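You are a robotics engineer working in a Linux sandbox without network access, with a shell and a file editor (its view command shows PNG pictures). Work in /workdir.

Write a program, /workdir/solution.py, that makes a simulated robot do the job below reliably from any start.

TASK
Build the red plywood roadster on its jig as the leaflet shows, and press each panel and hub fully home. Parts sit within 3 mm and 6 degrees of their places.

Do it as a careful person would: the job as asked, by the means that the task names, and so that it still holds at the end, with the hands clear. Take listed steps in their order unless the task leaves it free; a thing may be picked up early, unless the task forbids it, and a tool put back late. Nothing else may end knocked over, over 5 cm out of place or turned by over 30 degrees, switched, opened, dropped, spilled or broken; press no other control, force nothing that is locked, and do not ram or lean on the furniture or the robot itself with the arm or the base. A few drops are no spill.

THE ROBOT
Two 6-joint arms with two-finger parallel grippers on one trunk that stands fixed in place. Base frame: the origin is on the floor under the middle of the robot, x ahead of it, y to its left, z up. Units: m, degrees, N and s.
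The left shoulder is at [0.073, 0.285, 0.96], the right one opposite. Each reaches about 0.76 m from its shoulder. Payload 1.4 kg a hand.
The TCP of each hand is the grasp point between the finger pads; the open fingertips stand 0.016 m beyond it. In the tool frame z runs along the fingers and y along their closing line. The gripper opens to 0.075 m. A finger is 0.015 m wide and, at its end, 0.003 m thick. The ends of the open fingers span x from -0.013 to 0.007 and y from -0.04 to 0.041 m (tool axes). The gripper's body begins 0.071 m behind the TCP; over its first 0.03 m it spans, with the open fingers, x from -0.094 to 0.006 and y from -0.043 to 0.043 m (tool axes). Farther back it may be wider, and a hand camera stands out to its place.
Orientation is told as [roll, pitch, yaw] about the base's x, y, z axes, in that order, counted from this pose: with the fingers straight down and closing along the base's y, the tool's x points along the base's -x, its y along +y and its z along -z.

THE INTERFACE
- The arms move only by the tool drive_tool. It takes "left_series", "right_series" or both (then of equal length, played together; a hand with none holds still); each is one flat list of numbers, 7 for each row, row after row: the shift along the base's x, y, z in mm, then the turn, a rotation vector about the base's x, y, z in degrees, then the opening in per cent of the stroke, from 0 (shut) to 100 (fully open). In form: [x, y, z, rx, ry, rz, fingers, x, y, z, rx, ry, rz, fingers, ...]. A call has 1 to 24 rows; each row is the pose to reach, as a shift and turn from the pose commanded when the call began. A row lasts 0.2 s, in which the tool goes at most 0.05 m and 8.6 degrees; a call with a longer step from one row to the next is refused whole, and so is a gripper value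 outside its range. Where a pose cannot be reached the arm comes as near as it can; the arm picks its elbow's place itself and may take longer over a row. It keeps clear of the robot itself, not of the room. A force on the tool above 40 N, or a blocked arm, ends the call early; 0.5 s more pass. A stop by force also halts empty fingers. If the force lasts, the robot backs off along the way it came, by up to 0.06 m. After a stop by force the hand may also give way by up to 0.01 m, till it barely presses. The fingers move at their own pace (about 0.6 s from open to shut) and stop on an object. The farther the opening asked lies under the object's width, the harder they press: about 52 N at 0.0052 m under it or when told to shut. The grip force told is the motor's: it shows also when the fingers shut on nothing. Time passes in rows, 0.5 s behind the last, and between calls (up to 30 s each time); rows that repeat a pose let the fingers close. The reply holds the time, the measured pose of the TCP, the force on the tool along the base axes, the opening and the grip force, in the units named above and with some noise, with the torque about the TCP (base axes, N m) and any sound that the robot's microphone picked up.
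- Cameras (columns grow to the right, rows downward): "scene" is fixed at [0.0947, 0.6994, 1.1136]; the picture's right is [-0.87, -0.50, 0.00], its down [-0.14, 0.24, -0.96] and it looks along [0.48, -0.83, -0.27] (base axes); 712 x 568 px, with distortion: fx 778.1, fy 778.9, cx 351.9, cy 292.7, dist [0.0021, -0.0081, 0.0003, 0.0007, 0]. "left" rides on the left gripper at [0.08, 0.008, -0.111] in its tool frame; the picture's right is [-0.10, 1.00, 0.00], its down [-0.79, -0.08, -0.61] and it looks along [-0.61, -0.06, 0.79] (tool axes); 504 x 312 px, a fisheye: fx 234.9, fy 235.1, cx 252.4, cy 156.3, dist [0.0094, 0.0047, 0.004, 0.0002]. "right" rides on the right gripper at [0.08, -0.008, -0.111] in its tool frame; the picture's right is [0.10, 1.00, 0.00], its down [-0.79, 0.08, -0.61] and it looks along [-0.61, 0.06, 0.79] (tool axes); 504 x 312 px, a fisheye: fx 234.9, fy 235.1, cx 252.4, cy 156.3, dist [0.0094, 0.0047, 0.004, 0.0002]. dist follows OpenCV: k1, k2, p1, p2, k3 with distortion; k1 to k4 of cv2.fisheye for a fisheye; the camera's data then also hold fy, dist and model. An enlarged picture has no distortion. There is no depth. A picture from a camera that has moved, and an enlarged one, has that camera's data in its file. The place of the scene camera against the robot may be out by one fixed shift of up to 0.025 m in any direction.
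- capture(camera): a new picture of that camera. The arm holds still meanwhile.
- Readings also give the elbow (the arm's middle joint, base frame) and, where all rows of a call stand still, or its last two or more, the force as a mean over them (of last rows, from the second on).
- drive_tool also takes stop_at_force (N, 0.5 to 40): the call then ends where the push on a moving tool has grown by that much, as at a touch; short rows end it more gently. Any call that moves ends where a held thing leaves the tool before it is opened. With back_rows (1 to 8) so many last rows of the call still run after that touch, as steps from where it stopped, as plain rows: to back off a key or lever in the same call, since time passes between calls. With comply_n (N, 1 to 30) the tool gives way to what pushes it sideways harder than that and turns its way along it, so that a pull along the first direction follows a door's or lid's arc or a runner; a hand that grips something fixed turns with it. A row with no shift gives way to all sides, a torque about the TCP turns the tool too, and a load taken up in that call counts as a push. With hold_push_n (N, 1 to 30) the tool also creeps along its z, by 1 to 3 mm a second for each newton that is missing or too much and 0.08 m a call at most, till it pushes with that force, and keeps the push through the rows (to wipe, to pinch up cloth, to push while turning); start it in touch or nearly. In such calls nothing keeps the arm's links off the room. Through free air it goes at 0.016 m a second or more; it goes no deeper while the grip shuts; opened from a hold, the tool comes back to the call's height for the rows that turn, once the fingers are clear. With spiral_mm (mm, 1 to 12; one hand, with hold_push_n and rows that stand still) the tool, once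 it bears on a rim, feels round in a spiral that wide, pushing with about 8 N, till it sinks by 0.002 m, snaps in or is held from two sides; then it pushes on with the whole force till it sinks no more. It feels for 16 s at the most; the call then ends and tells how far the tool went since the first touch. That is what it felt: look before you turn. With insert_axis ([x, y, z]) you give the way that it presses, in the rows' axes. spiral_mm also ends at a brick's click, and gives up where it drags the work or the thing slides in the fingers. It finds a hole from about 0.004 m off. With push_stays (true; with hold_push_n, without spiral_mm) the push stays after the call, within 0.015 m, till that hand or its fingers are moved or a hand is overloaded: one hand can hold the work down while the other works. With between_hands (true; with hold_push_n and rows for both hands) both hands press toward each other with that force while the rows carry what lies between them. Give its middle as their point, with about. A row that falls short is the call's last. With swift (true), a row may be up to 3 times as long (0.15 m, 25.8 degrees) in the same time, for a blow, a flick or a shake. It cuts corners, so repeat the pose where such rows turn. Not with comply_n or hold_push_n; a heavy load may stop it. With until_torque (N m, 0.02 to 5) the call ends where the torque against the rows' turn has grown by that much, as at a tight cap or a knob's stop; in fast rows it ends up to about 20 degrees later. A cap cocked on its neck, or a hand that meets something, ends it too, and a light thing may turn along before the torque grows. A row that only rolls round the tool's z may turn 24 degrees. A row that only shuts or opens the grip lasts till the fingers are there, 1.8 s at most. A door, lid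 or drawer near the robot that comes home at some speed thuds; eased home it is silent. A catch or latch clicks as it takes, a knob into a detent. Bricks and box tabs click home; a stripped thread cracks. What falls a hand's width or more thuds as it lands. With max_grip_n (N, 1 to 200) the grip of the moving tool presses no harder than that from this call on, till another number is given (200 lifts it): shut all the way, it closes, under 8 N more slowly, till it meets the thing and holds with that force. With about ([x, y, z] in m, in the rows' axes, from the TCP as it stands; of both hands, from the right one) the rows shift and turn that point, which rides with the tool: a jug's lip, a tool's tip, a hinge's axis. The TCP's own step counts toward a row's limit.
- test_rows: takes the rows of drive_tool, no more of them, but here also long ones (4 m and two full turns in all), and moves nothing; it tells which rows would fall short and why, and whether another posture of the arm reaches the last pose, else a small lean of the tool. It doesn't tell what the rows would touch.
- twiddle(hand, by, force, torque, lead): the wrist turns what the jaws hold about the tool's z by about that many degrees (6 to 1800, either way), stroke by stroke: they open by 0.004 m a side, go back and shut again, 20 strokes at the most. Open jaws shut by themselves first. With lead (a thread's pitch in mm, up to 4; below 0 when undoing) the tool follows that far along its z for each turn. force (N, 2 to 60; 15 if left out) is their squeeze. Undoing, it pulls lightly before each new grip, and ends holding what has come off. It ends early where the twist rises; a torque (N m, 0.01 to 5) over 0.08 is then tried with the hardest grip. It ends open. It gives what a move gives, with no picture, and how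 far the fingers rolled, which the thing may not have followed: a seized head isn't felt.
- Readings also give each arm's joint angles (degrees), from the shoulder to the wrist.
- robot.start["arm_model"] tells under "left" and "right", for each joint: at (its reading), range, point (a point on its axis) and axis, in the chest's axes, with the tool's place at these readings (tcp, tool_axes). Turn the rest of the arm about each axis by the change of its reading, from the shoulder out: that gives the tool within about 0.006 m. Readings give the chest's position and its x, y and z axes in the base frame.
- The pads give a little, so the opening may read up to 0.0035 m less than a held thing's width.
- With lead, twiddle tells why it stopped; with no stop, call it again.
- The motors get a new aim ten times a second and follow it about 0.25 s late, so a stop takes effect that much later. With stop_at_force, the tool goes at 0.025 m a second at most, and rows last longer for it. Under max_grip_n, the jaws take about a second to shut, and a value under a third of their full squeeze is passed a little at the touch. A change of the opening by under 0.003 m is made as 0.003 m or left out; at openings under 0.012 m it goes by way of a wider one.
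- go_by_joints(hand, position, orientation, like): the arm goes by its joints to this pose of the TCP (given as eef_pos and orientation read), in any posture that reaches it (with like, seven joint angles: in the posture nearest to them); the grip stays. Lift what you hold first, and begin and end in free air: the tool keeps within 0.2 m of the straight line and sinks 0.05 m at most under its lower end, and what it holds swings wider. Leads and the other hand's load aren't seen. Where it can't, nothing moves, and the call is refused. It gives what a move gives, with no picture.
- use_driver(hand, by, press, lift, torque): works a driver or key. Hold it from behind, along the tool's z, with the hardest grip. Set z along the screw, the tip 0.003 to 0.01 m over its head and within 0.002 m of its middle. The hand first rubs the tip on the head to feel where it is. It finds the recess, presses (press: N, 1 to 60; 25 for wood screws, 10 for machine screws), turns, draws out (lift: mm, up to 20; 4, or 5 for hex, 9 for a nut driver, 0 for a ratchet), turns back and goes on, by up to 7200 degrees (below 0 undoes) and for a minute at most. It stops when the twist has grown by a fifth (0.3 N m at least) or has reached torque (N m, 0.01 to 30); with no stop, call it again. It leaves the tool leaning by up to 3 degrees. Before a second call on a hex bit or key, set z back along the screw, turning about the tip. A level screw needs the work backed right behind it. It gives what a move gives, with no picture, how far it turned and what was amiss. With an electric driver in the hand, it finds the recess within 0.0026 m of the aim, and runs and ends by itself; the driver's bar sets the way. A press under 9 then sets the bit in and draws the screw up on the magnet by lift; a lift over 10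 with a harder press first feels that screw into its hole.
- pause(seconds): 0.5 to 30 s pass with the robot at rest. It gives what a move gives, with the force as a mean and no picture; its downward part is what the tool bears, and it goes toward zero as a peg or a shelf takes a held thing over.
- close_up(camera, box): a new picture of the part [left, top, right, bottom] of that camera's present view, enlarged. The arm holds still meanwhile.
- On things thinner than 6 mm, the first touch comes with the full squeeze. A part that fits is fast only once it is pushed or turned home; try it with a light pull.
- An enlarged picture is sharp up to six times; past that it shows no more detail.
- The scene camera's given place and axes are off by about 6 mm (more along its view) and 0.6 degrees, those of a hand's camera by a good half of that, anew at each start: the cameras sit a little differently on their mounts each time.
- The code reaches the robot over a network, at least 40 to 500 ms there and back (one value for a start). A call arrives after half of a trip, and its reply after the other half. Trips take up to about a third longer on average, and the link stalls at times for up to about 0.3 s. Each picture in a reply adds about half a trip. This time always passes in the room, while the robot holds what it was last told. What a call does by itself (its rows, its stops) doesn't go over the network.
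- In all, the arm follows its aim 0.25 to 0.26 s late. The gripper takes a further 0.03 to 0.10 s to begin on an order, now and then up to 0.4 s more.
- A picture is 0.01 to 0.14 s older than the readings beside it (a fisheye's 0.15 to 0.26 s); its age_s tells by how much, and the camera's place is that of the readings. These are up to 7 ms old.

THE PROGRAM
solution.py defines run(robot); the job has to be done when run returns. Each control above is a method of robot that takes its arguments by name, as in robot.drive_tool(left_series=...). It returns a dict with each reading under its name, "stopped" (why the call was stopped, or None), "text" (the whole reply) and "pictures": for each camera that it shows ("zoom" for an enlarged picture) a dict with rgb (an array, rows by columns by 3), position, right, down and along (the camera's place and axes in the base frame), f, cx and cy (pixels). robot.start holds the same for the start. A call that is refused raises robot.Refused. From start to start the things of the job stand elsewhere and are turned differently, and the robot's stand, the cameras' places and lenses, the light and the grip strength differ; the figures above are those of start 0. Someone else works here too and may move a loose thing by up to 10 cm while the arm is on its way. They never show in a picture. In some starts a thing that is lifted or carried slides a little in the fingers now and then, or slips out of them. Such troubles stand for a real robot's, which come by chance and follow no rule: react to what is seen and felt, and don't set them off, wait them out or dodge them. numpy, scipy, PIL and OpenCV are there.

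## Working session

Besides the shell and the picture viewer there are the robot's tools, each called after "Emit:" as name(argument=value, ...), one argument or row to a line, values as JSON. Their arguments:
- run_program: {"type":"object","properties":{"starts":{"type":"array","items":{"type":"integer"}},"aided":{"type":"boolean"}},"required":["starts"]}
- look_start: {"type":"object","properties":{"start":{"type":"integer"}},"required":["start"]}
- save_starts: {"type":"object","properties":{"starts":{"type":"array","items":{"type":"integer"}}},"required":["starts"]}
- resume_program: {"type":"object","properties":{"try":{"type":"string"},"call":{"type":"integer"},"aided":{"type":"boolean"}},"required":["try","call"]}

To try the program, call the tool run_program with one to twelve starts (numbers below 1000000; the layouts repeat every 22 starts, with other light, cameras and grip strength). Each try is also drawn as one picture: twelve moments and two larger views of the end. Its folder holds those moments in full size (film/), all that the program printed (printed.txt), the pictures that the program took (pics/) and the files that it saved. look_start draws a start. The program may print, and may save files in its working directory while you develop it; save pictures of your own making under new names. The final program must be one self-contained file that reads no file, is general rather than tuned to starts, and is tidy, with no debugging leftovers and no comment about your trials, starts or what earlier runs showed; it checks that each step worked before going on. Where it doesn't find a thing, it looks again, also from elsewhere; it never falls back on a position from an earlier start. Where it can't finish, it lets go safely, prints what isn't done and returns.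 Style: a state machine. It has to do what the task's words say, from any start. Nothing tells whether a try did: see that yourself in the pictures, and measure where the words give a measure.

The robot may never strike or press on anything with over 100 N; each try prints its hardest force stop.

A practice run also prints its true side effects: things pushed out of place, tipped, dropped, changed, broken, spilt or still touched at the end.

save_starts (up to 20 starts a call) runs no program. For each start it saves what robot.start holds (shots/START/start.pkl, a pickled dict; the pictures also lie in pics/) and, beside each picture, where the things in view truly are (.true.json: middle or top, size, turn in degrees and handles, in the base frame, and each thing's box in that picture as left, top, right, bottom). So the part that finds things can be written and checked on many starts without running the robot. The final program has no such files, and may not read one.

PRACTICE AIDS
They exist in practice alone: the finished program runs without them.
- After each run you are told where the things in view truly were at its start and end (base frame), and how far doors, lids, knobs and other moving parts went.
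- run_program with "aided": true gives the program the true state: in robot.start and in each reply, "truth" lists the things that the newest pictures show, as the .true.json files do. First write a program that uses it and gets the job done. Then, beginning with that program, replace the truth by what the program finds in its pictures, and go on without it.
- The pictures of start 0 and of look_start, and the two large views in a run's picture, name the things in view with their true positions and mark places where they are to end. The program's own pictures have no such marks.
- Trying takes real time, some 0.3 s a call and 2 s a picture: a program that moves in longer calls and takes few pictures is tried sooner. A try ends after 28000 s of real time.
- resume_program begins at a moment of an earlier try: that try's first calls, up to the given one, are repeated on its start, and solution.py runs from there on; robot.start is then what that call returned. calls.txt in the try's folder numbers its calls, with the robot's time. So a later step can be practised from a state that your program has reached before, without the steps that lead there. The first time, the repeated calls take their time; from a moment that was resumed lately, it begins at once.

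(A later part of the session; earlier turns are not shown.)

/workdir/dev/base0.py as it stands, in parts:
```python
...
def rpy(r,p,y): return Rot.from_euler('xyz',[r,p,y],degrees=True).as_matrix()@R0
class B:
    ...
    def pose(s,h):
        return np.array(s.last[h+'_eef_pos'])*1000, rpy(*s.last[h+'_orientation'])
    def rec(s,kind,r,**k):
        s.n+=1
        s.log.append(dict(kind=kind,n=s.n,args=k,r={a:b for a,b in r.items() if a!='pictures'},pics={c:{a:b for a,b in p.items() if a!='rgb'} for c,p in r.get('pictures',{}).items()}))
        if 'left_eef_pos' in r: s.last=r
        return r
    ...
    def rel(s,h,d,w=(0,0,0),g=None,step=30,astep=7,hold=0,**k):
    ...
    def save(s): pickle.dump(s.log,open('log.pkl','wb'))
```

```bash
cd /workdir && head -c 5000 runs/004_start0/printed.txt; ls runs/004_start0 runs/004_start0/pics
```

```text
left err [-74.3   2.7  41.9] [-1.7 -3.3  0.6] [-6.2, 4.9, -4.3] None 0.6
left err [-66.3   0.8  39.9] [-2.3 -4.1  0.2] [-7.9, 5.2, -2.9] None 0.3
left err [-59.4   1.1  33.5] [-2.4 -4.3  0.3] [-8.0, 6.0, -3.4] None 0.3
left err [-56.5   1.4  32. ] [-2.5 -4.5  0.3] [-7.7, 6.1, -2.7] None 0.3
time: 4.2
left_eef_pos: [0.4135, 0.0014, 0.932]
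left_orientation: [-2.5, -4.5, 0.4]
left_force: [-7.7, 6.1, -2.7]
left_torque: [-0.14, -0.21, 0.04]
left_grip_width: 0.0749
left_grasp_force: 0.2
left_joint angles: [37.2, 52.5, 0.0, 38.8, 83.6, 90.8, 37.4]
left_elbow: [0.2431, 0.1611, 1.121]
left hand out of reach, approached as far as the arm can: row 1 (row 1: joint 4 at its end (1 is at the shoulder); short by 0.019 m and 2.0 degrees)
right_eef_pos: [0.219, -0.5076, 0.9732]
right_orientation: [0.1, 0.7, -0.7]
right_force: [0.1, -0.1, -0.4]
right_torque: [0.0, 0.0, 0.0]
right_grip_width: 0.0749
right_grasp_force: 0.1
right_joint angles: [-45.5, 4.6, 0.0, 101.5, 74.5, 90.4, -44.8]
right_elbow: [0.089, -0.329, 1.2232]
left joints allow a turn about the tool's z of: [0.0, -80.0]
chest position: [-0.0, -0.0, 0.9599]
chest axes: [[1.0, 0.0, 0.0], [0.0, 1.0, 0.0], [0.0, 0.0, 1.0]] dict_keys(['stopped', 'text', 'time', 'left_eef_pos', 'left_orientation', 'left_force', 'left_torque', 'left_grip_width', 'left_grasp_force', 'left_joint angles', 'left_elbow', 'left hand out of reach, approached as far as the arm can', 'right_eef_pos', 'right_orientation', 'right_force', 'right_torque', 'right_grip_width', 'right_grasp_force', 'right_joint angles', 'right_elbow', "left joints allow a turn about the tool's z of", 'chest position', 'chest axes', 'pictures', 'real']) dict_keys([])
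0.45476531982421875
taken dict_keys(['stopped', 'text', 'taken', 'pictures'])
0.4176197052001953
1.65 times; it has an f, cx and cy of its own {'position': array([0.3246, 0.0131, 1.0356]), 'right': array([ 0.0956,  0.9948, -0.0356]), 'down': array([ 0.7368, -0.0466,  0.6745]), 'along': array([ 0.6693, -0.0907, -0.7374]), 'f': 387.0, 'cx': 252.8, 'cy': 331.7, 'age_s': 0.164, 'rgb': (504, 504, 3)}
{'position': array([0.3247, 0.0131, 1.0356]), 'right': array([ 0.0956,  0.9948, -0.0357]), 'down': array([ 0.7368, -0.0466,  0.6745]), 'along': array([ 0.6694, -0.0907, -0.7374]), 'f': 117.5, 'cx': 251.8, 'cy': 251.8, 'age_s': 0.181, 'rgb': (504, 504, 3)}
{'position': array([0.3247, 0.0131, 1.0356]), 'right': array([ 0.0956,  0.9948, -0.0357]), 'down': array([ 0.7368, -0.0465,  0.6746]), 'along': array([ 0.6694, -0.0908, -0.7374]), 'f': 269.0, 'cx': -73.0, 'cy': 576.7, 'age_s': 0.175, 'rgb': (504, 504, 3)}
{'position': array([0.3247, 0.0132, 1.0356]), 'right': array([ 0.0955,  0.9948, -0.0358]), 'down': array([ 0.7367, -0.0465,  0.6746]), 'along': array([ 0.6694, -0.0908, -0.7373]), 'f': 1389.1, 'cx': 254.0, 'cy': 253.7, 'age_s': 0.159, 'rgb': (504, 504, 3)}
[1, 0, 0] [0.4172, 0.0001, 0.9313] [-2.8, -4.9, 0.4] [-6.5, 5.7, -3.8] 6.2 0.34
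[1, 0, 0] [0.4212, -0.0003, 0.9309] [-3.1, -5.4, 0.5] [-9.0, 5.3, -4.5] 7.1 0.31
[1, 0, 0] [0.4234, 0.0002, 0.9304] [-3.2, -5.5, 0.5] [-8.7, 6.1, -4.5] 8.0 0.33
[1, 0, 0] [0.4236, 0.0002, 0.9304] [-3.2, -5.5, 0.4] [-8.5, 5.8, -3.2] 8.8 0.31
[-1, 0, 0] [0.4239, -0.0002, 0.9308] [-3.3, -5.6, 0.4] [0.4, -0.3, 1.4] 9.8 0.35
[-1, 0, 0] [0.4169, 0.0045, 0.9203] [-1.6, -3.4, 0.3] [3.8, -2.6, 0.9] 10.6 0.33
[-1, 0, 0] [0.4129, 0.0069, 0.9149] [-0.8, -2.3, 0.2] [4.9, -4.4, -0.1] 11.5 0.51
[-1, 0, 0] [0.4079, 0.01, 0.9092] [0.2, -1.0, 0.1] [8.1, -5.7, 1.0] 12.5 0.4
[-1, 0, 0] [0.4031, 0.0127, 0.9105] [0.6, -0.3, 0.1] [7.8, -5.9, 1.4] 13.4 0.34
[-1, 0, 0] [0.3989, 0.0148, 0.9116] [1.0, 0.2, 0.0] [8.0, -5.0, 1.5] 14.2 0.35
[0, 1, 0] [0.3975, 0.0171, 0.9111] [1.2, 0.5, 0.1] [7.7, -6.1, 1.7] 15.1 0.33
[0, 1, 0] [0.3946, 0.0202, 0.912] [1.5, 0.9, 0.2] [7.1, -6.0, 1.7] 15.9 0.31
[0, 1, 0] [0.3946, 0.0208, 0.9125] [1.5, 0.9, 0.2] [7.2, -6.0, 1.7] 16.8 0.51
[0, 1, 0] [0.3939, 0.0215, 0.9125] [1.5, 0.9, 0.2] [6.3, -5.8, 2.2] 17.6 0.33
[0, -1, 0] [0.3939, 0.0214, 0.9127] [1.5, 0.9, 0.2] [6.5, -5.3, 0.7] 18.6 0.37
[0, -1, 0] [0.3928, 0.0215, 0.9125] [1.5, 1.0, 0.1] [0.0, -0.1, -0.7] 19.5 0.35
[0, -1, 0] [0.3924, 0.0208, 0.9129] [1.5, 1.0, 0.0] [-2.2, 0.9, -1.8] 20.4 0.32
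[0, -1, 0] [0.3934, 0.0191, 0.9148] [1.2, 0.5, -0.1] [-2.4, 1.9, -1.7] 21.2 0.35
[0, -1, 0] [0.3962, 0.0167, 0.9183] [0.6, -0.3, -0.1] [-3.4, 2.5, -3.1] 22.1 0.52
[0, -1, 0] [0.398, 0.0149, 0.9209] [0.2, -0.8, -0.1] [-4.9, 4.2, -3.2] 22.9 0.33
[0, 0, 1] [0.3994, 0.0133, 0.9236] [-0.2, -1.3, -0.1] [-4.6, 4.4, -2.5] 23.8 0.33
[0, 0, 1] [0.4014, 0.0119, 0.9285] [-0.7, -2.0, -0.1] [-5.4, 4.2, -3.4] 24.6 0.33
[0, 0, 1] [0.4058, 0.0089, 0.9365] [-1.7, -3.4, -0.1] [-7.3, 5.8, -2.5] 25.6 0.36
[0, 0, 1] [0.4062, 0.0081, 0.9375] [-1.9, -3.6, -0.1] [-7.4, 5.9, -2.4] 26.5 0.33
[0, 0, 1] [0.4103, 0.0051, 0.9397] [-2.6, -4.5, 0.0] [-8.2, 7.6, -2.9] 27.3 0.5
[0, 0, 1] [0.4122, 0.0035, 0.9405] [-2.9, -4.9, 0.0] [-6.1, 4.3, -3.1] 28.2 0.33
[0, 0, -1] [0.4123, 0.0034, 0.9406] [-2.9, -4.9, 0.0] [-3.3, 2.7, -runs/004_start0:
calls.txt
film
film.png
log.pkl
pics
printed.txt
solution.py

runs/004_start0/pics:
000_left.json
000_left.png
000_right.json
000_right.png
000_scene.json
000_scene.png
005_left.json
005_left.png
006_zoom.json
006_zoom.png
007_zoom.json
007_zoom.png
008_zoom.json
008_zoom.png
010_zoom.json
010_zoom.png
049_left.json
049_left.png
050_zoom.json
050_zoom.png
```

```bash
cd /workdir && cat > dev/k0.py <<'EOF'
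import pickle, numpy as np
from scipy.spatial.transform import Rotation as Rot
np.set_printoptions(precision=4,suppress=True,linewidth=150)
def zero(m):
    pts=np.array(m['point'])*1000; ax=np.array(m['axis']); at=np.array(m['at']); tcp=np.array(m['tcp'])*1000; T=np.array(m['tool_axes']).T
    goal=np.array([0,0,0,90,0,90,0.])
    for i in range(7):
        if i==2: continue
        R=Rot.from_rotvec(ax[i]/np.linalg.norm(ax[i])*np.radians(goal[i]-at[i])).as_matrix()
        for j in range(i+1,7):
            pts[j]=pts[i]+R@(pts[j]-pts[i]); ax[j]=R@ax[j]
        tcp=pts[i]+R@(tcp-pts[i]); T=R@T
    return pts,ax,tcp,T
for s in (0,5):
  d=pickle.load(open(f'shots/{s}/start.pkl','rb'))
  for h in ('left','right'):
    pts,ax,tcp,T=zero(d['arm_model'][h])
    print(h);print(np.hstack([pts,ax]).round(2));print(tcp,T.round(3).tolist())
EOF
python3 dev/k0.py; python3 -c "
import cv2,numpy as np
a=[cv2.imread('/workdir/runs/004_start0/pics/'+n+'.png') for n in ('005_left','049_left','006_zoom','050_zoom')]
cv2.imwrite('/workdir/pics/a.png',np.vstack([np.hstack(a[:2]),np.hstack(a[2:])]))"
```

```text
left
[[ 60.   300.   -40.9    0.     0.    -1.  ]
 [ 79.96 300.     0.     0.     1.     0.  ]
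 [ 79.96 300.     0.     0.     0.     0.  ]
 [ 80.01 300.02 263.99   0.     1.    -0.  ]
 [325.02 299.99 323.97   0.     1.    -0.  ]
 [398.99 300.04 363.45   0.     0.     1.  ]
 [434.25 300.05 323.94  -1.     0.     0.  ]]
[565.2777 300.001  279.9285] [[-0.0, 0.0, 1.0], [-0.0, 1.0, -0.0], [-1.0, -0.0, -0.0]]
right
[[  60.   -300.    -40.9     0.      0.      1.  ]
 [  79.94 -299.97    0.     -0.      1.      0.  ]
 [  79.94 -299.97    0.      0.      0.      0.  ]
 [  80.02 -299.94  264.05   -0.      1.      0.  ]
 [ 325.03 -299.95  324.     -0.      1.      0.  ]
 [ 399.04 -300.05  363.49   -0.     -0.     -1.  ]
 [ 434.33 -299.97  323.96    1.     -0.     -0.  ]]
[ 565.2894 -300.0551  279.9765] [[-0.0, -0.0, 1.0], [-0.0, 1.0, -0.0], [-1.0, -0.0, -0.0]]
left
[[ 60.   300.   -40.9    0.     0.    -1.  ]
 [ 80.   300.     0.     0.     1.     0.  ]
 [ 80.   300.     0.     0.     0.     0.  ]
 [ 80.06 299.95 263.96   0.     1.     0.  ]
 [324.98 300.   323.99   0.     1.     0.  ]
 [399.03 299.94 363.51   0.    -0.     1.  ]
 [434.32 299.95 324.03  -1.     0.     0.  ]]
[565.3169 299.9153 280.0212] [[-0.0, 0.0, 1.0], [-0.0, 1.0, -0.0], [-1.0, -0.0, -0.0]]
right
[[  60.   -300.    -40.9     0.      0.      1.  ]
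 [  80.   -299.93    0.     -0.      1.      0.  ]
 [  80.   -299.93    0.      0.      0.      0.  ]
 [  80.01 -299.99  264.     -0.      1.     -0.  ]
 [ 325.02 -299.92  323.98   -0.      1.      0.  ]
 [ 398.97 -299.93  363.46   -0.     -0.     -1.  ]
 [ 434.33 -300.02  323.99    1.      0.      0.  ]]
[ 565.3535 -299.9808  279.9329] [[0.0, -0.0, 1.0], [0.0, 1.0, 0.0], [-1.0, -0.0, 0.0]]
```

View /workdir/pics/a.png

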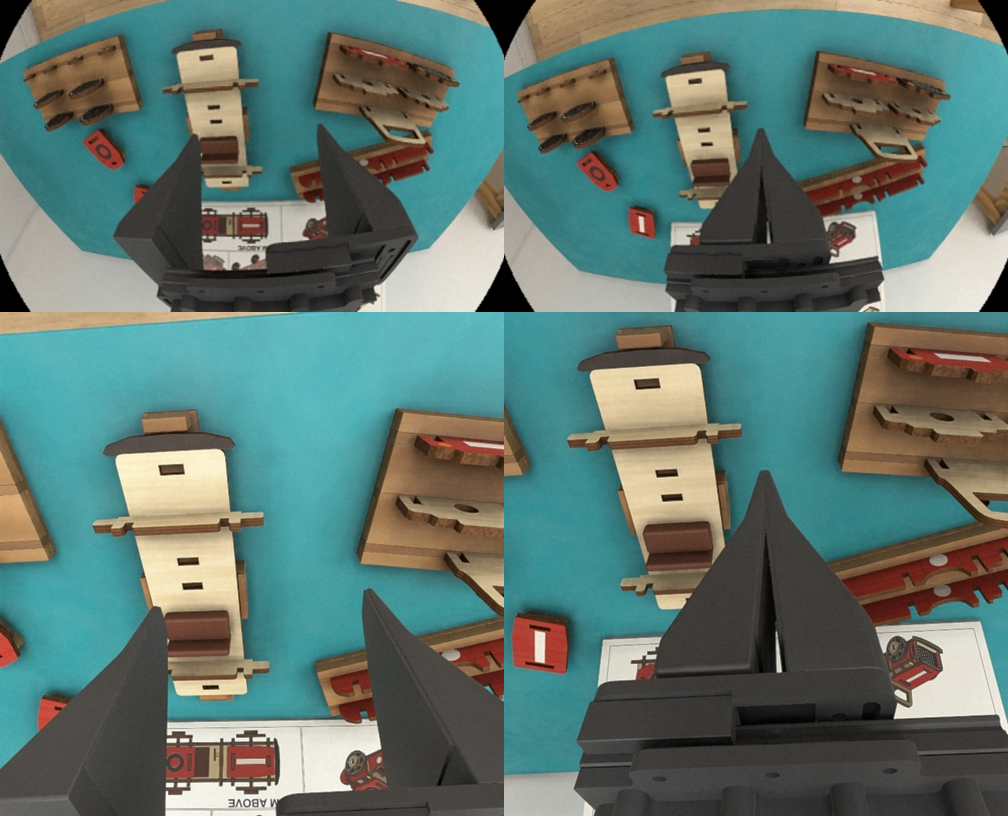

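```bash
cd /workdir && cat > dev/kin.py <<'EOF'
import numpy as np
from scipy.spatial.transform import Rotation as Rot
SIDE={'left':1,'right':-1}
QLO=np.array([-148,-88,2,-88,2,-118.]);QHI=np.array([173,118,175,88,178,118.])
def rx(a):
    c,s=np.cos(np.radians(a)),np.sin(np.radians(a));return np.array([[1,0,0],[0,c,-s],[0,s,c]])
def ry(a):
    c,s=np.cos(np.radians(a)),np.sin(np.radians(a));return np.array([[c,0,s],[0,1,0],[-s,0,c]])
def rz(a):
    c,s=np.cos(np.radians(a)),np.sin(np.radians(a));return np.array([[c,-s,0],[s,c,0],[0,0,1]])
T0=np.array([[0,0,1],[0,1,0],[-1,0,0.]])
def fk(h,q,full=False):
    s=SIDE[h];b=np.array([60,300*s,960.])
    R1=rz(-s*q[0]);p2=b+R1@[20,0,0]
    p3=p2+R1@ry(q[1])@[0,0,264]
    R3=R1@ry(q[1]+q[2]-90);p4=p3+R3@[245,0,60]
    R4=R3@ry(q[3]);p5=p4+R4@[74,0,0]
    R5=R4@rz(s*(q[4]-90));R6=R5@rx(-s*q[5])
    p=p5+R6@[166.3,0,-44]
    if full:
        ax=np.array([[0,0,-s],R1[:,1],R1[:,1],R1[:,1],s*R4[:,2],-s*R5[:,0]]);pt=np.array([b,p2,p3,p4,p5,p5])
        return p,R6@T0,np.hstack([np.cross(ax,p-pt),ax]).T,pt
    return p,R6@T0
def ik(h,p,R):
    s=SIDE[h];b=np.array([60,300*s,960.])
    w=p-166.3*R[:,2]-44*R[:,0]-b
    az=np.degrees(np.arctan2(w[1],w[0]));L=rz(-az)@R
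    a=np.degrees(np.arcsin(np.clip(L[1,2],-1,1)));ph=np.degrees(np.arctan2(-L[2,2],L[0,2]))
    if ph<-90: ph+=360
    r=np.hypot(w[0],w[1])-20-74*np.cos(np.radians(ph));z=w[2]+74*np.sin(np.radians(ph))
    l2=np.hypot(245,60);d=np.hypot(r,z);c=(d*d-264**2-l2**2)/(2*264*l2)
    if abs(c)>1: return None
    e=np.arccos(c);q2=np.degrees(np.arctan2(r,z)-np.arctan2(l2*np.sin(e),264+l2*c));q3=np.degrees(e+np.arctan2(60,245))
    M=(ry(ph)@rz(a)).T@L@T0.T
    return np.array([-s*az,q2,q3,ph-(q2+q3-90),90+s*a,-s*np.degrees(np.arctan2(M[2,1],M[1,1]))])
def ok(q,m=2): return q is not None and (q>QLO+m).all() and (q<QHI-m).all()
EOF
cat > dev/e2.py <<'EOF'
def run(robot):
    b=B(robot)
    h='left'
    p,R=np.array([430,200,900.]),rpy(0,-10,0)
    q=ik(h,p,R);print(q)
    r=robot.go_by_joints(hand=h,position=list(p/1000),orientation=[0,-10,0]);b.rec('go',r)
    print(r['text'])
    out=[]
    def to(q1,n=1):
        nonlocal p,R
        p1,R1=fk(h,q1)
        r=b.rel(h,p1-p,Rot.from_matrix(R1@R.T).as_rotvec(degrees=True))
        p,R=p1,R1
        qm=ik(h,*b.pose(h))
        J=fk(h,qm,True)[2]
        tau=J.T@np.r_[np.array(r[h+'_force'])/1000,r[h+'_torque']]
        out.append((q1.copy(),qm,tau,r[h+'_joint angles']))
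    for k in [0,1,1,1,1,1,1,1,1,-1,-1,-1,-1,-1,-1,-1,-1,-1,-1,-1,-1,-1,-1,-1,-1,1,1,1,1,1,1,1,1,1,1,1,1,.25,.25,.25,.25,.25,.25,0,0,0]:
        q=q+k*np.array([.25,.25,.25,.5,.5,.5]); to(q)
    r=robot.pause(seconds=10);b.rec('p',r);to(q)
    for o in out: print(np.round(o[0],2),np.round(o[0]-o[1],2),np.round(o[2],2))
    b.save()
EOF
cat dev/base0.py dev/kin.py dev/e2.py > solution.py; cd dev; python3 -c "
from kin import *
import pickle
for s in range(3):
  d=pickle.load(open(f'../shots/{s}/start.pkl','rb'))
  for h in SIDE:
    q=np.delete(d['arm_model'][h]['at'],2);p,R=fk(h,q);print(p-np.array(d[h+'_eef_pos'])*1000,(ik(h,p,R)-q).round(4))
"
```

```text
[0.08316401 0.09172329 0.00801648] [ 0. -0.  0. -0.  0.  0.]
[-0.00904901 -0.05099694 -0.03816271] [0. 0. 0. 0. 0. 0.]
[ 0.03342694 -0.17363866 -0.13010623] [ 0.  0.  0. -0.  0. -0.]
[ 0.31087025 -0.17089908 -0.11103042] [-0. -0.  0. -0.  0. -0.]
[ 0.05175992  0.34538084 -0.05895167] [ 0.  0. -0.  0.  0.  0.]
[ 0.14144514  0.03660221 -0.04815164] [ 0.  0. -0.  0.  0. -0.]
```

Emit:
run_program(
  starts=[0],
)

```text
start 0: the program ran to its end; ended at 53 s after 49 calls; force stops 0; side effects: none; picture: runs/005_start0/film.png
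truly, at the start (base frame, m): black road wheel middle [0.416, -0.23, 0.775], turned -89.0 degrees; black road wheel middle [0.417, -0.32, 0.775], turned -89.0 degrees; black road wheel middle [0.458, -0.229, 0.775], turned -89.0 degrees; black road wheel middle [0.459, -0.319, 0.775], turned -89.0 degrees; red body side middle [0.579, 0.184, 0.767], turned -164.0 degrees; red body side middle [0.619, 0.196, 0.767], turned -164.0 degrees; black radiator middle [0.416, 0.25, 0.775], turned -98.0 degrees; red tailboard middle [0.403, 0.151, 0.775], turned -98.0 degrees; pale cross wall middle [0.454, 0.244, 0.775], turned -98.0 degrees; pale cross wall middle [0.44, 0.145, 0.775], turned -98.0 degrees; big windscreen middle [0.491, 0.189, 0.791], turned -98.0 degrees; striped engine cover middle [0.678, -0.229, 0.757], turned -111.0 degrees; red rear deck middle [0.543, -0.265, 0.757], turned -67.0 degrees; pale hub middle [0.374, -0.186, 0.76], turned 91.0 degrees; pale hub middle [0.374, -0.246, 0.76], turned 91.0 degrees; pale hub middle [0.375, -0.306, 0.76], turned 91.0 degrees
truly, at the end (base frame, m): black road wheel middle [0.416, -0.23, 0.775], turned -89.0 degrees; black road wheel middle [0.417, -0.32, 0.775], turned -89.0 degrees; black road wheel middle [0.458, -0.229, 0.775], turned -89.0 degrees; black road wheel middle [0.459, -0.319, 0.775], turned -89.0 degrees; red body side middle [0.579, 0.184, 0.767], turned -164.0 degrees; red body side middle [0.619, 0.196, 0.767], turned -164.0 degrees; black radiator middle [0.416, 0.25, 0.775], turned -98.0 degrees; red tailboard middle [0.403, 0.151, 0.775], turned -98.0 degrees; pale cross wall middle [0.454, 0.244, 0.775], turned -98.0 degrees; pale cross wall middle [0.44, 0.145, 0.775], turned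 -98.0 degrees; big windscreen middle [0.491, 0.189, 0.791], turned -98.0 degrees; striped engine cover middle [0.678, -0.229, 0.757], turned -111.0 degrees; red rear deck middle [0.543, -0.265, 0.757], turned -67.0 degrees; pale hub middle [0.374, -0.186, 0.76], turned 91.0 degrees; pale hub middle [0.374, -0.246, 0.76], turned 91.0 degrees; pale hub middle [0.375, -0.306, 0.76], turned 91.0 degrees
0.37] [-0.24 -1.79 -1.14 -1.56 -0.82 -0.96] [ 0.28  0.86  0.54  0.03 -0.07  0.09]
[12.83 24.79 87.33 51.2  89.01 10.87] [-0.03 -1.5  -0.92 -0.88 -0.34 -0.4 ] [-0.31  0.72  0.17 -0.23  0.17 -0.02]
[13.08 25.04 87.58 51.7  89.51 11.37] [ 0.07 -1.27 -0.68 -0.37  0.05  0.06] [ 0.01  0.28 -0.1  -0.24  0.04 -0.05]
[13.33 25.29 87.83 52.2  90.01 11.87] [ 0.14 -1.08 -0.4   0.15  0.43  0.48] [ 0.07  0.39 -0.02 -0.26 -0.02 -0.05]
[13.58 25.54 88.08 52.7  90.51 12.37] [ 0.37 -0.91 -0.03  0.51  0.95  0.95] [-0.1   0.05 -0.76 -0.76  0.   -0.04]
[13.83 25.79 88.33 53.2  91.01 12.87] [ 0.35 -0.5  -0.    1.11  1.03  1.01] [-0.51 -0.64 -1.26 -0.83  0.18 -0.09]
[14.08 26.04 88.58 53.7  91.51 13.37] [ 0.34 -0.42  0.39  1.21  0.88  0.94] [ 0.01  0.28  0.37  0.13 -0.02 -0.05]
[14.33 26.29 88.83 54.2  92.01 13.87] [ 0.29 -0.17  0.65  1.42  0.92  0.95] [-0.1  -0.49 -0.99 -0.7   0.02 -0.06]
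[14.58 26.54 89.08 54.7  92.51 14.37] [0.44 0.09 0.82 1.53 1.13 1.03] [ 0.15 -0.61 -1.05 -0.69 -0.15  0.03]
[14.83 26.79 89.33 55.2  93.01 14.87] [0.4  0.3  0.89 1.5  1.07 0.92] [-0.17 -0.7  -0.94 -0.51  0.07 -0.09]
[15.08 27.04 89.58 55.7  93.51 15.37] [0.45 0.52 0.63 1.7  1.08 0.99] [-0.2  -0.38 -0.68 -0.45  0.06 -0.05]
[15.33 27.29 89.83 56.2  94.01 15.87] [0.51 0.74 0.72 1.63 1.09 1.07] [-0.32 -0.32 -0.51 -0.33  0.14 -0.14]
[15.58 27.54 90.08 56.7  94.51 16.37] [0.31 1.01 0.62 1.65 0.88 0.99] [-0.55 -0.55 -0.72 -0.38  0.22 -0.09]
[15.64 27.6  90.15 56.82 94.63 16.49] [0.35 0.96 0.3  1.6  0.84 0.86] [-0.24 -0.22 -0.39 -0.26  0.09 -0.02]
[15.71 27.66 90.21 56.95 94.76 16.62] [0.39 1.02 0.31 1.45 0.93 0.85] [-0.03  0.21  0.47  0.24 -0.01 -0.03]
[15.77 27.72 90.27 57.07 94.88 16.74] [0.44 1.12 0.31 1.6  1.06 0.97] [ 0.22 -0.48 -0.25  0.05 -0.15  0.04]
[15.83 27.79 90.33 57.2  95.01 16.87] [0.45 1.14 0.36 1.51 0.95 1.13] [-0.22 -0.25  0.16  0.28  0.07 -0.11]
[15.89 27.85 90.4  57.32 95.13 16.99] [0.34 1.16 0.41 1.38 0.78 0.77] [-0.72 -0.41  0.28  0.47  0.27 -0.16]
[15.96 27.91 90.46 57.45 95.26 17.12] [0.4  1.19 0.49 1.42 0.94 0.89] [-0.41 -0.53 -0.32  0.01  0.14 -0.13]
[15.96 27.91 90.46 57.45 95.26 17.12] [0.4  1.22 0.42 1.46 0.94 0.88] [-0.25 -0.58 -0.42 -0.04  0.05 -0.09]
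[15.96 27.91 90.46 57.45 95.26 17.12] [0.37 1.21 0.42 1.47 0.93 0.86] [-0.07 -0.3  -0.26 -0.1   0.02 -0.06]
[15.96 27.91 90.46 57.45 95.26 17.12] [0.38 1.13 0.5  1.37 0.96 0.86] [-0.07 -0.21 -0.48 -0.36 -0.01 -0.05]
[15.96 27.91 90.46 57.45 95.26 17.12] [0.24 1.07 0.29 1.29 0.85 0.81] [-0.14 -0.29 -0.3  -0.14  0.04 -0.06]
```

```bash
cd /workdir && cat $(ls -d runs/*_start0 | tail -1)/printed.txt | head -80
```

```text
[14.58007892 26.5351273  89.08339411 54.6973145  92.50536622 14.36781066]
time: 1.2
left_eef_pos: [0.4249, 0.2036, 0.9092]
left_orientation: [-0.2, -8.7, 3.5]
left_force: [1.7, 0.1, 1.0]
left_torque: [0.0, 0.1, 0.05]
left_grip_width: 0.0749
left_grasp_force: 0.0
left_joint angles: [13.9, 26.0, 0.0, 87.8, 57.9, 92.4, 17.2]
left_elbow: [0.1921, 0.267, 1.197]
right_eef_pos: [0.2192, -0.5075, 0.9732]
right_orientation: [0.1, 0.7, -0.7]
right_force: [-0.3, -0.2, 0.1]
right_torque: [-0.01, 0.0, 0.03]
right_grip_width: 0.0749
right_grasp_force: 0.1
right_joint angles: [-45.5, 4.6, 0.0, 101.5, 74.5, 90.4, -44.8]
right_elbow: [0.089, -0.329, 1.2232]
chest position: [-0.0, -0.0, 0.9599]
chest axes: [[1.0, 0.0001, 0.0], [-0.0001, 1.0, 0.0], [0.0, 0.0, 1.0]]
[14.58 26.54 89.08 54.7  92.51 14.37] [ 0.28  0.52  1.22 -1.62  0.07 -1.1 ] [-0.07 -0.97 -1.04 -0.32 -0.04  0.09]
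[14.83 26.79 89.33 55.2  93.01 14.87] [ 0.5   0.8   0.94 -0.96  0.46 -0.64] [-0.27 -0.34 -0.78 -0.48  0.07  0.04]
[15.08 27.04 89.58 55.7  93.51 15.37] [ 0.27  1.01  0.97 -0.45  0.82 -0.13] [-0.09 -0.54 -0.47 -0.08 -0.07  0.01]
[15.33 27.29 89.83 56.2  94.01 15.87] [0.38 1.19 1.05 0.02 1.08 0.31] [ 0.06 -0.26 -0.49 -0.28 -0.01 -0.02]
[15.58 27.54 90.08 56.7  94.51 16.37] [0.38 1.31 1.02 0.45 0.98 0.74] [-0.13 -0.71 -0.3   0.16  0.   -0.08]
[15.83 27.79 90.33 57.2  95.01 16.87] [0.41 1.27 1.06 0.94 1.17 1.  ] [-0.14 -0.81 -0.73 -0.2   0.01 -0.09]
[16.08 28.04 90.58 57.7  95.51 17.37] [0.54 1.45 0.72 1.35 1.23 1.24] [-0.23 -0.79 -0.63 -0.12  0.04 -0.05]
[16.33 28.29 90.83 58.2  96.01 17.87] [0.42 1.13 1.01 1.18 1.03 0.93] [-0.13 -0.35  0.    0.16  0.02 -0.05]
[16.58 28.54 91.08 58.7  96.51 18.37] [0.36 1.07 1.13 1.09 0.97 1.08] [-0.19 -0.27 -0.17 -0.03  0.06 -0.09]
[16.33 28.29 90.83 58.2  96.01 17.87] [0.11 0.89 0.75 0.73 0.42 0.28] [ 0.18 -0.35 -0.08  0.12 -0.08 -0.03]
[16.08 28.04 90.58 57.7  95.51 17.37] [ 0.01  0.7   0.44  0.35 -0.01 -0.17] [-0.09 -0.27 -0.22 -0.04  0.05 -0.01]
[15.83 27.79 90.33 57.2  95.01 16.87] [-0.13  0.38  0.3  -0.18 -0.51 -0.66] [ 0.1  -0.29 -0.31 -0.09 -0.01  0.05]
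[15.58 27.54 90.08 56.7  94.51 16.37] [-0.28  0.19 -0.03 -0.57 -0.79 -0.85] [ 0.27 -0.14  0.06  0.18 -0.1   0.08]
[15.33 27.29 89.83 56.2  94.01 15.87] [-0.45 -0.07 -0.22 -1.11 -0.96 -1.16] [ 0.68  0.37  0.21  0.   -0.27  0.09]
[15.08 27.04 89.58 55.7  93.51 15.37] [-0.31 -0.23 -0.52 -1.42 -0.81 -0.86] [-0.26  0.41  1.13  0.86  0.11  0.02]
[14.83 26.79 89.33 55.2  93.01 14.87] [-0.42 -0.49 -0.73 -1.43 -0.99 -0.91] [-0.01  0.46  0.34  0.07  0.04  0.06]
[14.58 26.54 89.08 54.7  92.51 14.37] [-0.53 -0.74 -0.87 -1.8  -1.09 -0.95] [ 0.51  1.12  1.58  0.77 -0.18  0.07]
[14.33 26.29 88.83 54.2  92.01 13.87] [-0.37 -0.91 -1.11 -1.67 -0.88 -0.92] [ 0.48  0.9   1.06  0.47 -0.17  0.07]
[14.08 26.04 88.58 53.7  91.51 13.37] [-0.41 -1.06 -1.33 -1.32 -0.84 -0.88] [ 0.2   0.63  0.47  0.07 -0.05  0.07]
[13.83 25.79 88.33 53.2  91.01 12.87] [-0.44 -1.36 -1.15 -1.58 -0.9  -0.84] [-0.21  0.87  0.79  0.24  0.16  0.01]
[13.58 25.54 88.08 52.7  90.51 12.37] [-0.5  -1.5  -1.42 -1.48 -1.09 -0.94] [ 0.28  0.76  0.61  0.15 -0.07  0.08]
[13.33 25.29 87.83 52.2  90.01 11.87] [-0.46 -1.79 -1.52 -1.46 -1.04 -0.93] [ 0.07  0.83  0.42 -0.09  0.04  0.07]
[13.08 25.04 87.58 51.7  89.51 11.37] [-0.35 -1.79 -1.56 -1.33 -1.17 -0.84] [ 0.52  0.79  0.39 -0.06 -0.17  0.15]
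[12.83 24.79 87.33 51.2  89.01 10.87] [-0.35 -1.97 -0.82 -1.74 -1.02 -0.95] [ 0.28  0.69  0.18 -0.2  -0.05  0.11]
[12.58 24.54 87.08 50.7  88.51 10.37] [-0.24 -1.79 -1.14 -1.56 -0.82 -0.96] [ 0.28  0.86  0.54  0.03 -0.07  0.09]
[12.83 24.79 87.33 51.2  89.01 10.87] [-0.03 -1.5  -0.92 -0.88 -0.34 -0.4 ] [-0.31  0.72  0.17 -0.23  0.17 -0.02]
[13.08 25.04 87.58 51.7  89.51 11.37] [ 0.07 -1.27 -0.68 -0.37  0.05  0.06] [ 0.01  0.28 -0.1  -0.24  0.04 -0.05]
[13.33 25.29 87.83 52.2  90.01 11.87] [ 0.14 -1.08 -0.4   0.15  0.43  0.48] [ 0.07  0.39 -0.02 -0.26 -0.02 -0.05]
[13.58 25.54 88.08 52.7  90.51 12.37] [ 0.37 -0.91 -0.03  0.51  0.95  0.95] [-0.1   0.05 -0.76 -0.76  0.   -0.04]
[13.83 25.79 88.33 53.2  91.01 12.87] [ 0.35 -0.5  -0.    1.11  1.03  1.01] [-0.51 -0.64 -1.26 -0.83  0.18 -0.09]
[14.08 26.04 88.58 53.7  91.51 13.37] [ 0.34 -0.42  0.39  1.21  0.88  0.94] [ 0.01  0.28  0.37  0.13 -0.02 -0.05]
[14.33 26.29 88.83 54.2  92.01 13.87] [ 0.29 -0.17  0.65  1.42  0.92  0.95] [-0.1  -0.49 -0.99 -0.7   0.02 -0.06]
[14.58 26.54 89.08 54.7  92.51 14.37] [0.44 0.09 0.82 1.53 1.13 1.03] [ 0.15 -0.61 -1.05 -0.69 -0.15  0.03]
[14.83 26.79 89.33 55.2  93.01 14.87] [0.4  0.3  0.89 1.5  1.07 0.92] [-0.17 -0.7  -0.94 -0.51  0.07 -0.09]
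[15.08 27.04 89.58 55.7  93.51 15.37] [0.45 0.52 0.63 1.7  1.08 0.99] [-0.2  -0.38 -0.68 -0.45  0.06 -0.05]
[15.33 27.29 89.83 56.2  94.01 15.87] [0.51 0.74 0.72 1.63 1.09 1.07] [-0.32 -0.32 -0.51 -0.33  0.14 -0.14]
[15.58 27.54 90.08 56.7  94.51 16.37] [0.31 1.01 0.62 1.65 0.88 0.99] [-0.55 -0.55 -0.72 -0.38  0.22 -0.09]
[15.64 27.6  90.15 56.82 94.63 16.49] [0.35 0.96 0.3  1.6  0.84 0.86] [-0.24 -0.22 -0.39 -0.26  0.09 -0.02]
[15.71 27.66 90.21 56.95 94.76 16.62] [0.39 1.02 0.31 1.45 0.93 0.85] [-0.03  0.21  0.47  0.24 -0.01 -0.03]
[15.77 27.72 90.27 57.07 94.88 16.74] [0.44 1.12 0.31 1.6  1.06 0.97] [ 0.22 -0.48 -0.25  0.05 -0.15  0.04]
[15.83 27.79 90.33 57.2  95.01 16.87] [0.45 1.14 0.36 1.51 0.95 1.13] [-0.22 -0.25  0.16  0.28  0.07 -0.11]
[15.89 27.85 90.4  57.32 95.13 16.99] [0.34 1.16 0.41 1.38 0.78 0.77] [-0.72 -0.41  0.28  0.47  0.27 -0.16]
[15.96 27.91 90.46 57.45 95.26 17.12] [0.4  1.19 0.49 1.42 0.94 0.89] [-0.41 -0.53 -0.32  0.01  0.14 -0.13]
[15.96 27.91 90.46 57.45 95.26 17.12] [0.4  1.22 0.42 1.46 0.94 0.88] [-0.25 -0.58 -0.42 -0.04  0.05 -0.09]
[15.96 27.91 90.46 57.45 95.26 17.12] [0.37 1.21 0.42 1.47 0.93 0.86] [-0.07 -0.3  -0.26 -0.1   0.02 -0.06]
[15.96 27.91 90.46 57.45 95.26 17.12] [0.38 1.13 0.5  1.37 0.96 0.86] [-0.07 -0.21 -0.48 -0.36 -0.01 -0.05]
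[15.96 27.91 90.46 57.45 95.26 17.12] [0.24 1.07 0.29 1.29 0.85 0.81] [-0.14 -0.29 -0.3  -0.14  0.04 -0.06]
```

```bash
cd /workdir && cat > dev/e3.py <<'EOF'
def run(robot):
    b=B(robot)
    h='left'
    p,R=np.array([470,80,870.]),rpy(0,-25,0)
    q=ik(h,p,R);print(q)
    r=robot.go_by_joints(hand=h,position=list(p/1000),orientation=[0,-25,0]);b.rec('go',r)
    out=[]
    def seq(qs,tag):
        nonlocal p,R
        rows=[]
        for q1 in qs:
            p1,R1=fk(h,q1)
            rows.append(list(p1-p)+list(Rot.from_matrix(R1@R.T).as_rotvec(degrees=True))+[100])
        r=b.rows(h,rows,swift=True)
        p,R=p1,R1
        out.append(dict(tag=tag,qs=np.array(qs),pose=b.pose(h),qj=np.delete(r[h+'_joint angles'],2),t=r['time'],F=r[h+'_force'],T=r[h+'_torque'],stop=r['stopped'],short='short' in r['text']))
    d=np.array([.4,1.5,-1.1,1.5,1,1])
    rng=np.random.default_rng(0)
    for i in range(8): seq([q],'rest')
    for i in range(10):
        q1=q+rng.uniform(-1,1,6)
        seq([q1+d*m*(-1)**k for k,m in enumerate(np.linspace(2.2,0.5,23))]+[q1],'A1')
    for i in range(10):
        q1=q+rng.uniform(-1,1,6)
        seq([q1+d*m*(-1)**k for k,m in enumerate(np.linspace(1.5,0.7,11)) for _ in (0,1)]+[q1],'A2')
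    for i in range(10):
        q1=q+rng.uniform(-1,1,6)
        seq([q1+d*m*(-1)**k for k,m in enumerate(np.linspace(1.6,0.9,23))]+[q1],'A3')
    qc=q1.copy()
    for j in range(6):
        for n in (1,2):
          for m in (0.8,1.0,1.2,1.4,1.6,2.0):
            for sg in (1,-1):
                qm=ik(h,*b.pose(h)); e=np.zeros(6);e[j]=abs(d[j])*m*sg
                seq([qm+e]*n+[qm],('P',j,n,m*sg))
    pickle.dump(out,open('out.pkl','wb'))
EOF
cat dev/base0.py dev/kin.py dev/e3.py > solution.py
```

```text
(no output)
```

Emit:
run_program(
  starts=[0],
)

```text
start 0: the program ran to its end; ended at 337 s after 183 calls; force stops 0; side effects: none; picture: runs/006_start0/film.png
truly, at the start (base frame, m): black road wheel middle [0.416, -0.23, 0.775], turned -89.0 degrees; black road wheel middle [0.417, -0.32, 0.775], turned -89.0 degrees; black road wheel middle [0.458, -0.229, 0.775], turned -89.0 degrees; black road wheel middle [0.459, -0.319, 0.775], turned -89.0 degrees; red body side middle [0.579, 0.184, 0.767], turned -164.0 degrees; red body side middle [0.619, 0.196, 0.767], turned -164.0 degrees; black radiator middle [0.416, 0.25, 0.775], turned -98.0 degrees; red tailboard middle [0.403, 0.151, 0.775], turned -98.0 degrees; pale cross wall middle [0.454, 0.244, 0.775], turned -98.0 degrees; pale cross wall middle [0.44, 0.145, 0.775], turned -98.0 degrees; big windscreen middle [0.491, 0.189, 0.791], turned -98.0 degrees; striped engine cover middle [0.678, -0.229, 0.757], turned -111.0 degrees; red rear deck middle [0.543, -0.265, 0.757], turned -67.0 degrees; pale hub middle [0.374, -0.186, 0.76], turned 91.0 degrees; pale hub middle [0.374, -0.246, 0.76], turned 91.0 degrees; pale hub middle [0.375, -0.306, 0.76], turned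 91.0 degrees
truly, at the end (base frame, m): black road wheel middle [0.416, -0.23, 0.775], turned -89.0 degrees; black road wheel middle [0.417, -0.32, 0.775], turned -89.0 degrees; black road wheel middle [0.458, -0.229, 0.775], turned -89.0 degrees; black road wheel middle [0.459, -0.319, 0.775], turned -89.0 degrees; red body side middle [0.579, 0.184, 0.767], turned -164.0 degrees; red body side middle [0.619, 0.196, 0.767], turned -164.0 degrees; black radiator middle [0.416, 0.25, 0.775], turned -98.0 degrees; red tailboard middle [0.403, 0.151, 0.775], turned -98.0 degrees; pale cross wall middle [0.454, 0.244, 0.775], turned -98.0 degrees; pale cross wall middle [0.44, 0.145, 0.775], turned -98.0 degrees; big windscreen middle [0.491, 0.189, 0.791], turned -98.0 degrees; red rear deck middle [0.543, -0.265, 0.757], turned -67.0 degrees; pale hub middle [0.374, -0.186, 0.76], turned 91.0 degrees; pale hub middle [0.374, -0.246, 0.76], turned 91.0 degrees; pale hub middle [0.375, -0.306, 0.76], turned 91.0 degrees; pale hub middle [0.376, -0.366, 0.76], turned 91.0 degrees
[ 30.09500875  34.29867549  85.61033614  38.11951903 102.2346434
  27.71127415]
```

```bash
cd /workdir/dev && cat > a3.py <<'EOF'
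from kin import *
import pickle,glob
np.set_printoptions(precision=2,suppress=True,linewidth=170)
out=pickle.load(open(sorted(glob.glob('../runs/*/out.pkl'))[-1],'rb'))
h='left';prev=None
tab={}
for o in out:
    qm=ik(h,*o['pose'])
    if o['tag']=='rest': print(o['pose'][0],qm,o['qj'],o['t'])
    elif o['tag'][0]=='A': print(o['tag'],qm-o['qs'][-1],o['pose'][0]-fk(h,o['qs'][-1])[0],o['t'],o['stop'],o['short'])
    else:
        _,j,n,m=o['tag'];J=fk(h,qm,True)[2]
        tab.setdefault((j,n),[]).append('%.1f:%.2f'%(m,(qm-prev)[j]))
    prev=qm
for k,v in tab.items(): print(k,' '.join(v))
EOF
python3 a3.py
```

```text
[466.5  81.  872.6] [ 29.88  34.03  85.21  39.66 101.49  28.42] [ 29.8  34.   85.2  39.7 101.5  28.4] 1.9
[466.5  81.  872.5] [ 29.88  34.03  85.22  39.64 101.49  28.42] [ 29.8  34.1  85.2  39.7 101.5  28.4] 2.8
[466.5  81.  872.5] [ 29.88  34.03  85.22  39.64 101.49  28.42] [ 29.9  34.1  85.2  39.7 101.5  28.4] 3.6
[466.5  81.  872.5] [ 29.88  34.03  85.22  39.64 101.49  28.42] [ 29.9  34.1  85.2  39.7 101.5  28.4] 4.5
[466.4  80.9 872.4] [ 29.9   34.03  85.24  39.62 101.5   28.44] [ 29.9  34.1  85.2  39.7 101.5  28.4] 5.4
[466.4  80.9 872.4] [ 29.88  34.11  85.11  39.77 101.44  28.44] [ 29.9  34.1  85.2  39.7 101.5  28.4] 6.2
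[466.4  80.9 872.3] [ 29.88  34.11  85.12  39.75 101.44  28.44] [ 29.9  34.1  85.2  39.7 101.5  28.4] 7.1
[466.4  80.9 872.3] [ 29.88  34.11  85.12  39.75 101.44  28.44] [ 29.9  34.1  85.2  39.7 101.5  28.4] 8.0
A1 [-0.    0.28  0.4   0.14  0.   -0.02] [-2.65  1.61 -4.52] 13.4 None False
A1 [-0.08 -0.1  -0.18 -0.31  0.07  0.29] [ 2.52 -0.7   1.98] 18.9 None False
A1 [-0.05  0.76  0.11  0.29  0.21 -0.19] [-2.05  2.55 -6.69] 24.3 None False
A1 [-0.    0.04  0.31  0.33  0.07 -0.28] [-2.55  1.91 -2.31] 29.8 None False
A1 [-0.1   0.3   0.27 -0.36  0.19  0.04] [ 0.26  1.38 -3.26] 35.2 None False
A1 [-0.05  0.31  0.66  0.07  0.29  0.15] [-3.08  3.19 -5.81] 40.8 None False
A1 [ 0.06  0.08  0.34 -0.03  0.12  0.11] [-1.72  0.73 -2.25] 46.3 None False
A1 [ 0.09  0.73  0.32 -0.06  0.26 -0.2 ] [-2.25  1.54 -7.18] 51.7 None False
A1 [ 0.16 -0.06  0.44  0.03 -0.15  0.32] [-2.87 -0.6  -1.79] 57.2 None False
A1 [-0.09  1.01  0.18 -0.08  0.29  0.16] [-1.17  2.32 -8.55] 62.6 None False
A2 [0.03 0.4  0.38 0.11 0.17 0.07] [-2.56  1.72 -5.24] 67.9 None False
A2 [ 0.12  0.33 -0.01  0.14  0.04  0.04] [-1.32 -0.3  -2.62] 73.2 None False
A2 [ 0.02  0.17  0.5  -0.12  0.02  0.01] [-2.25  1.16 -3.74] 78.4 None False
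A2 [ 0.16  0.07  0.26  0.07 -0.01  0.11] [-2.22 -0.27 -1.98] 83.7 None False
A2 [ 0.02  0.18  0.29 -0.24  0.15  0.09] [-0.62  0.59 -2.59] 89.0 None False
A2 [-0.08  0.12  0.23  0.1   0.06  0.04] [-1.23  1.6  -2.2 ] 94.2 None False
A2 [ 0.02  0.44  0.29  0.08 -0.01 -0.01] [-2.48  1.16 -4.82] 99.5 None False
A2 [ 0.05  0.36  0.36 -0.07  0.    0.05] [-2.12  0.79 -4.52] 104.8 None False
A2 [-0.03 -0.05  0.46  0.05 -0.03  0.06] [-2.24  1.36 -2.02] 110.0 None False
A2 [0.18 0.29 0.19 0.12 0.05 0.18] [-2.33 -0.28 -3.28] 115.2 None False
A3 [ 0.14  0.35  0.31 -0.72  0.38 -0.19] [ 0.6  -0.24 -3.57] 120.7 None False
A3 [-0.03  0.7   0.65  0.09 -0.05 -0.22] [-4.15  2.74 -9.  ] 126.1 None False
A3 [ 0.08  0.05  0.39 -0.19 -0.2  -0.12] [-1.79 -0.28 -2.29] 131.6 None False
A3 [-0.11  0.39  0.06 -0.41 -0.13  0.37] [ 0.89 -0.26 -3.  ] 137.1 None False
A3 [ 0.26 -0.51  0.67 -0.34  0.44 -0.34] [-1.59  0.27  0.9 ] 142.5 None False
A3 [0.1  0.5  0.36 0.12 0.34 0.01] [-2.68  1.71 -5.8 ] 148.0 None False
A3 [-0.07  0.89  0.02  0.61  0.09  0.38] [-3.07  2.48 -7.51] 153.4 None False
A3 [ 0.18 -0.68  0.35 -0.1   0.26 -0.25] [-0.67 -0.22  3.56] 158.9 None False
A3 [-0.03  0.33  0.32 -0.4   0.19  0.31] [-0.1   0.72 -3.74] 164.4 None False
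A3 [-0.04 -0.18  0.37 -0.35 -0.24 -0.3 ] [-0.42  0.01 -0.29] 169.8 None False
(0, 1) 0.8:-0.00 -0.8:0.06 1.0:-0.03 -1.0:0.03 1.2:0.08 -1.2:0.01 1.4:-0.01 -1.4:-0.05 1.6:0.01 -1.6:0.02 2.0:-0.09 -2.0:-0.04
(0, 2) 0.8:0.01 -0.8:-0.04 1.0:0.08 -1.0:0.06 1.2:0.06 -1.2:-0.01 1.4:0.08 -1.4:0.00 1.6:0.07 -1.6:0.03 2.0:0.22 -2.0:-0.12
(1, 1) 0.8:0.00 -0.8:0.00 1.0:-0.01 -1.0:-0.04 1.2:-0.01 -1.2:-0.01 1.4:0.00 -1.4:-0.01 1.6:-0.01 -1.6:0.03 2.0:0.46 -2.0:0.07
(1, 2) 0.8:-0.02 -0.8:0.02 1.0:-0.02 -1.0:0.01 1.2:0.30 -1.2:0.00 1.4:0.24 -1.4:0.02 1.6:0.93 -1.6:-0.01 2.0:1.49 -2.0:-0.81
(2, 1) 0.8:-0.03 -0.8:-0.04 1.0:0.05 -1.0:-0.01 1.2:0.03 -1.2:-0.03 1.4:-0.05 -1.4:-0.04 1.6:0.48 -1.6:0.05 2.0:0.17 -2.0:-0.21
(2, 2) 0.8:-0.06 -0.8:0.08 1.0:-0.11 -1.0:0.11 1.2:0.55 -1.2:-0.11 1.4:0.50 -1.4:-0.19 1.6:0.32 -1.6:-0.05 2.0:0.98 -2.0:-0.88
(3, 1) 0.8:-0.01 -0.8:0.00 1.0:0.01 -1.0:0.00 1.2:-0.02 -1.2:0.01 1.4:0.12 -1.4:-0.15 1.6:0.14 -1.6:0.01 2.0:0.71 -2.0:-0.48
(3, 2) 0.8:0.00 -0.8:0.05 1.0:0.14 -1.0:-0.17 1.2:0.34 -1.2:-0.29 1.4:0.20 -1.4:-0.54 1.6:0.67 -1.6:-0.59 2.0:1.25 -2.0:-1.08
(4, 1) 0.8:0.04 -0.8:-0.05 1.0:-0.01 -1.0:0.01 1.2:-0.02 -1.2:0.02 1.4:0.14 -1.4:-0.02 1.6:0.11 -1.6:-0.11 2.0:0.17 -2.0:-0.08
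(4, 2) 0.8:0.01 -0.8:-0.01 1.0:0.09 -1.0:-0.10 1.2:0.24 -1.2:-0.00 1.4:0.22 -1.4:-0.22 1.6:0.21 -1.6:-0.12 2.0:0.59 -2.0:-0.68
(5, 1) 0.8:-0.02 -0.8:0.04 1.0:0.03 -1.0:-0.02 1.2:-0.04 -1.2:-0.04 1.4:0.12 -1.4:-0.05 1.6:0.20 -1.6:-0.07 2.0:0.39 -2.0:-0.22
(5, 2) 0.8:0.05 -0.8:0.02 1.0:0.05 -1.0:-0.02 1.2:0.22 -1.2:-0.03 1.4:0.31 -1.4:-0.09 1.6:0.54 -1.6:-0.44 2.0:0.81 -2.0:-0.61
```

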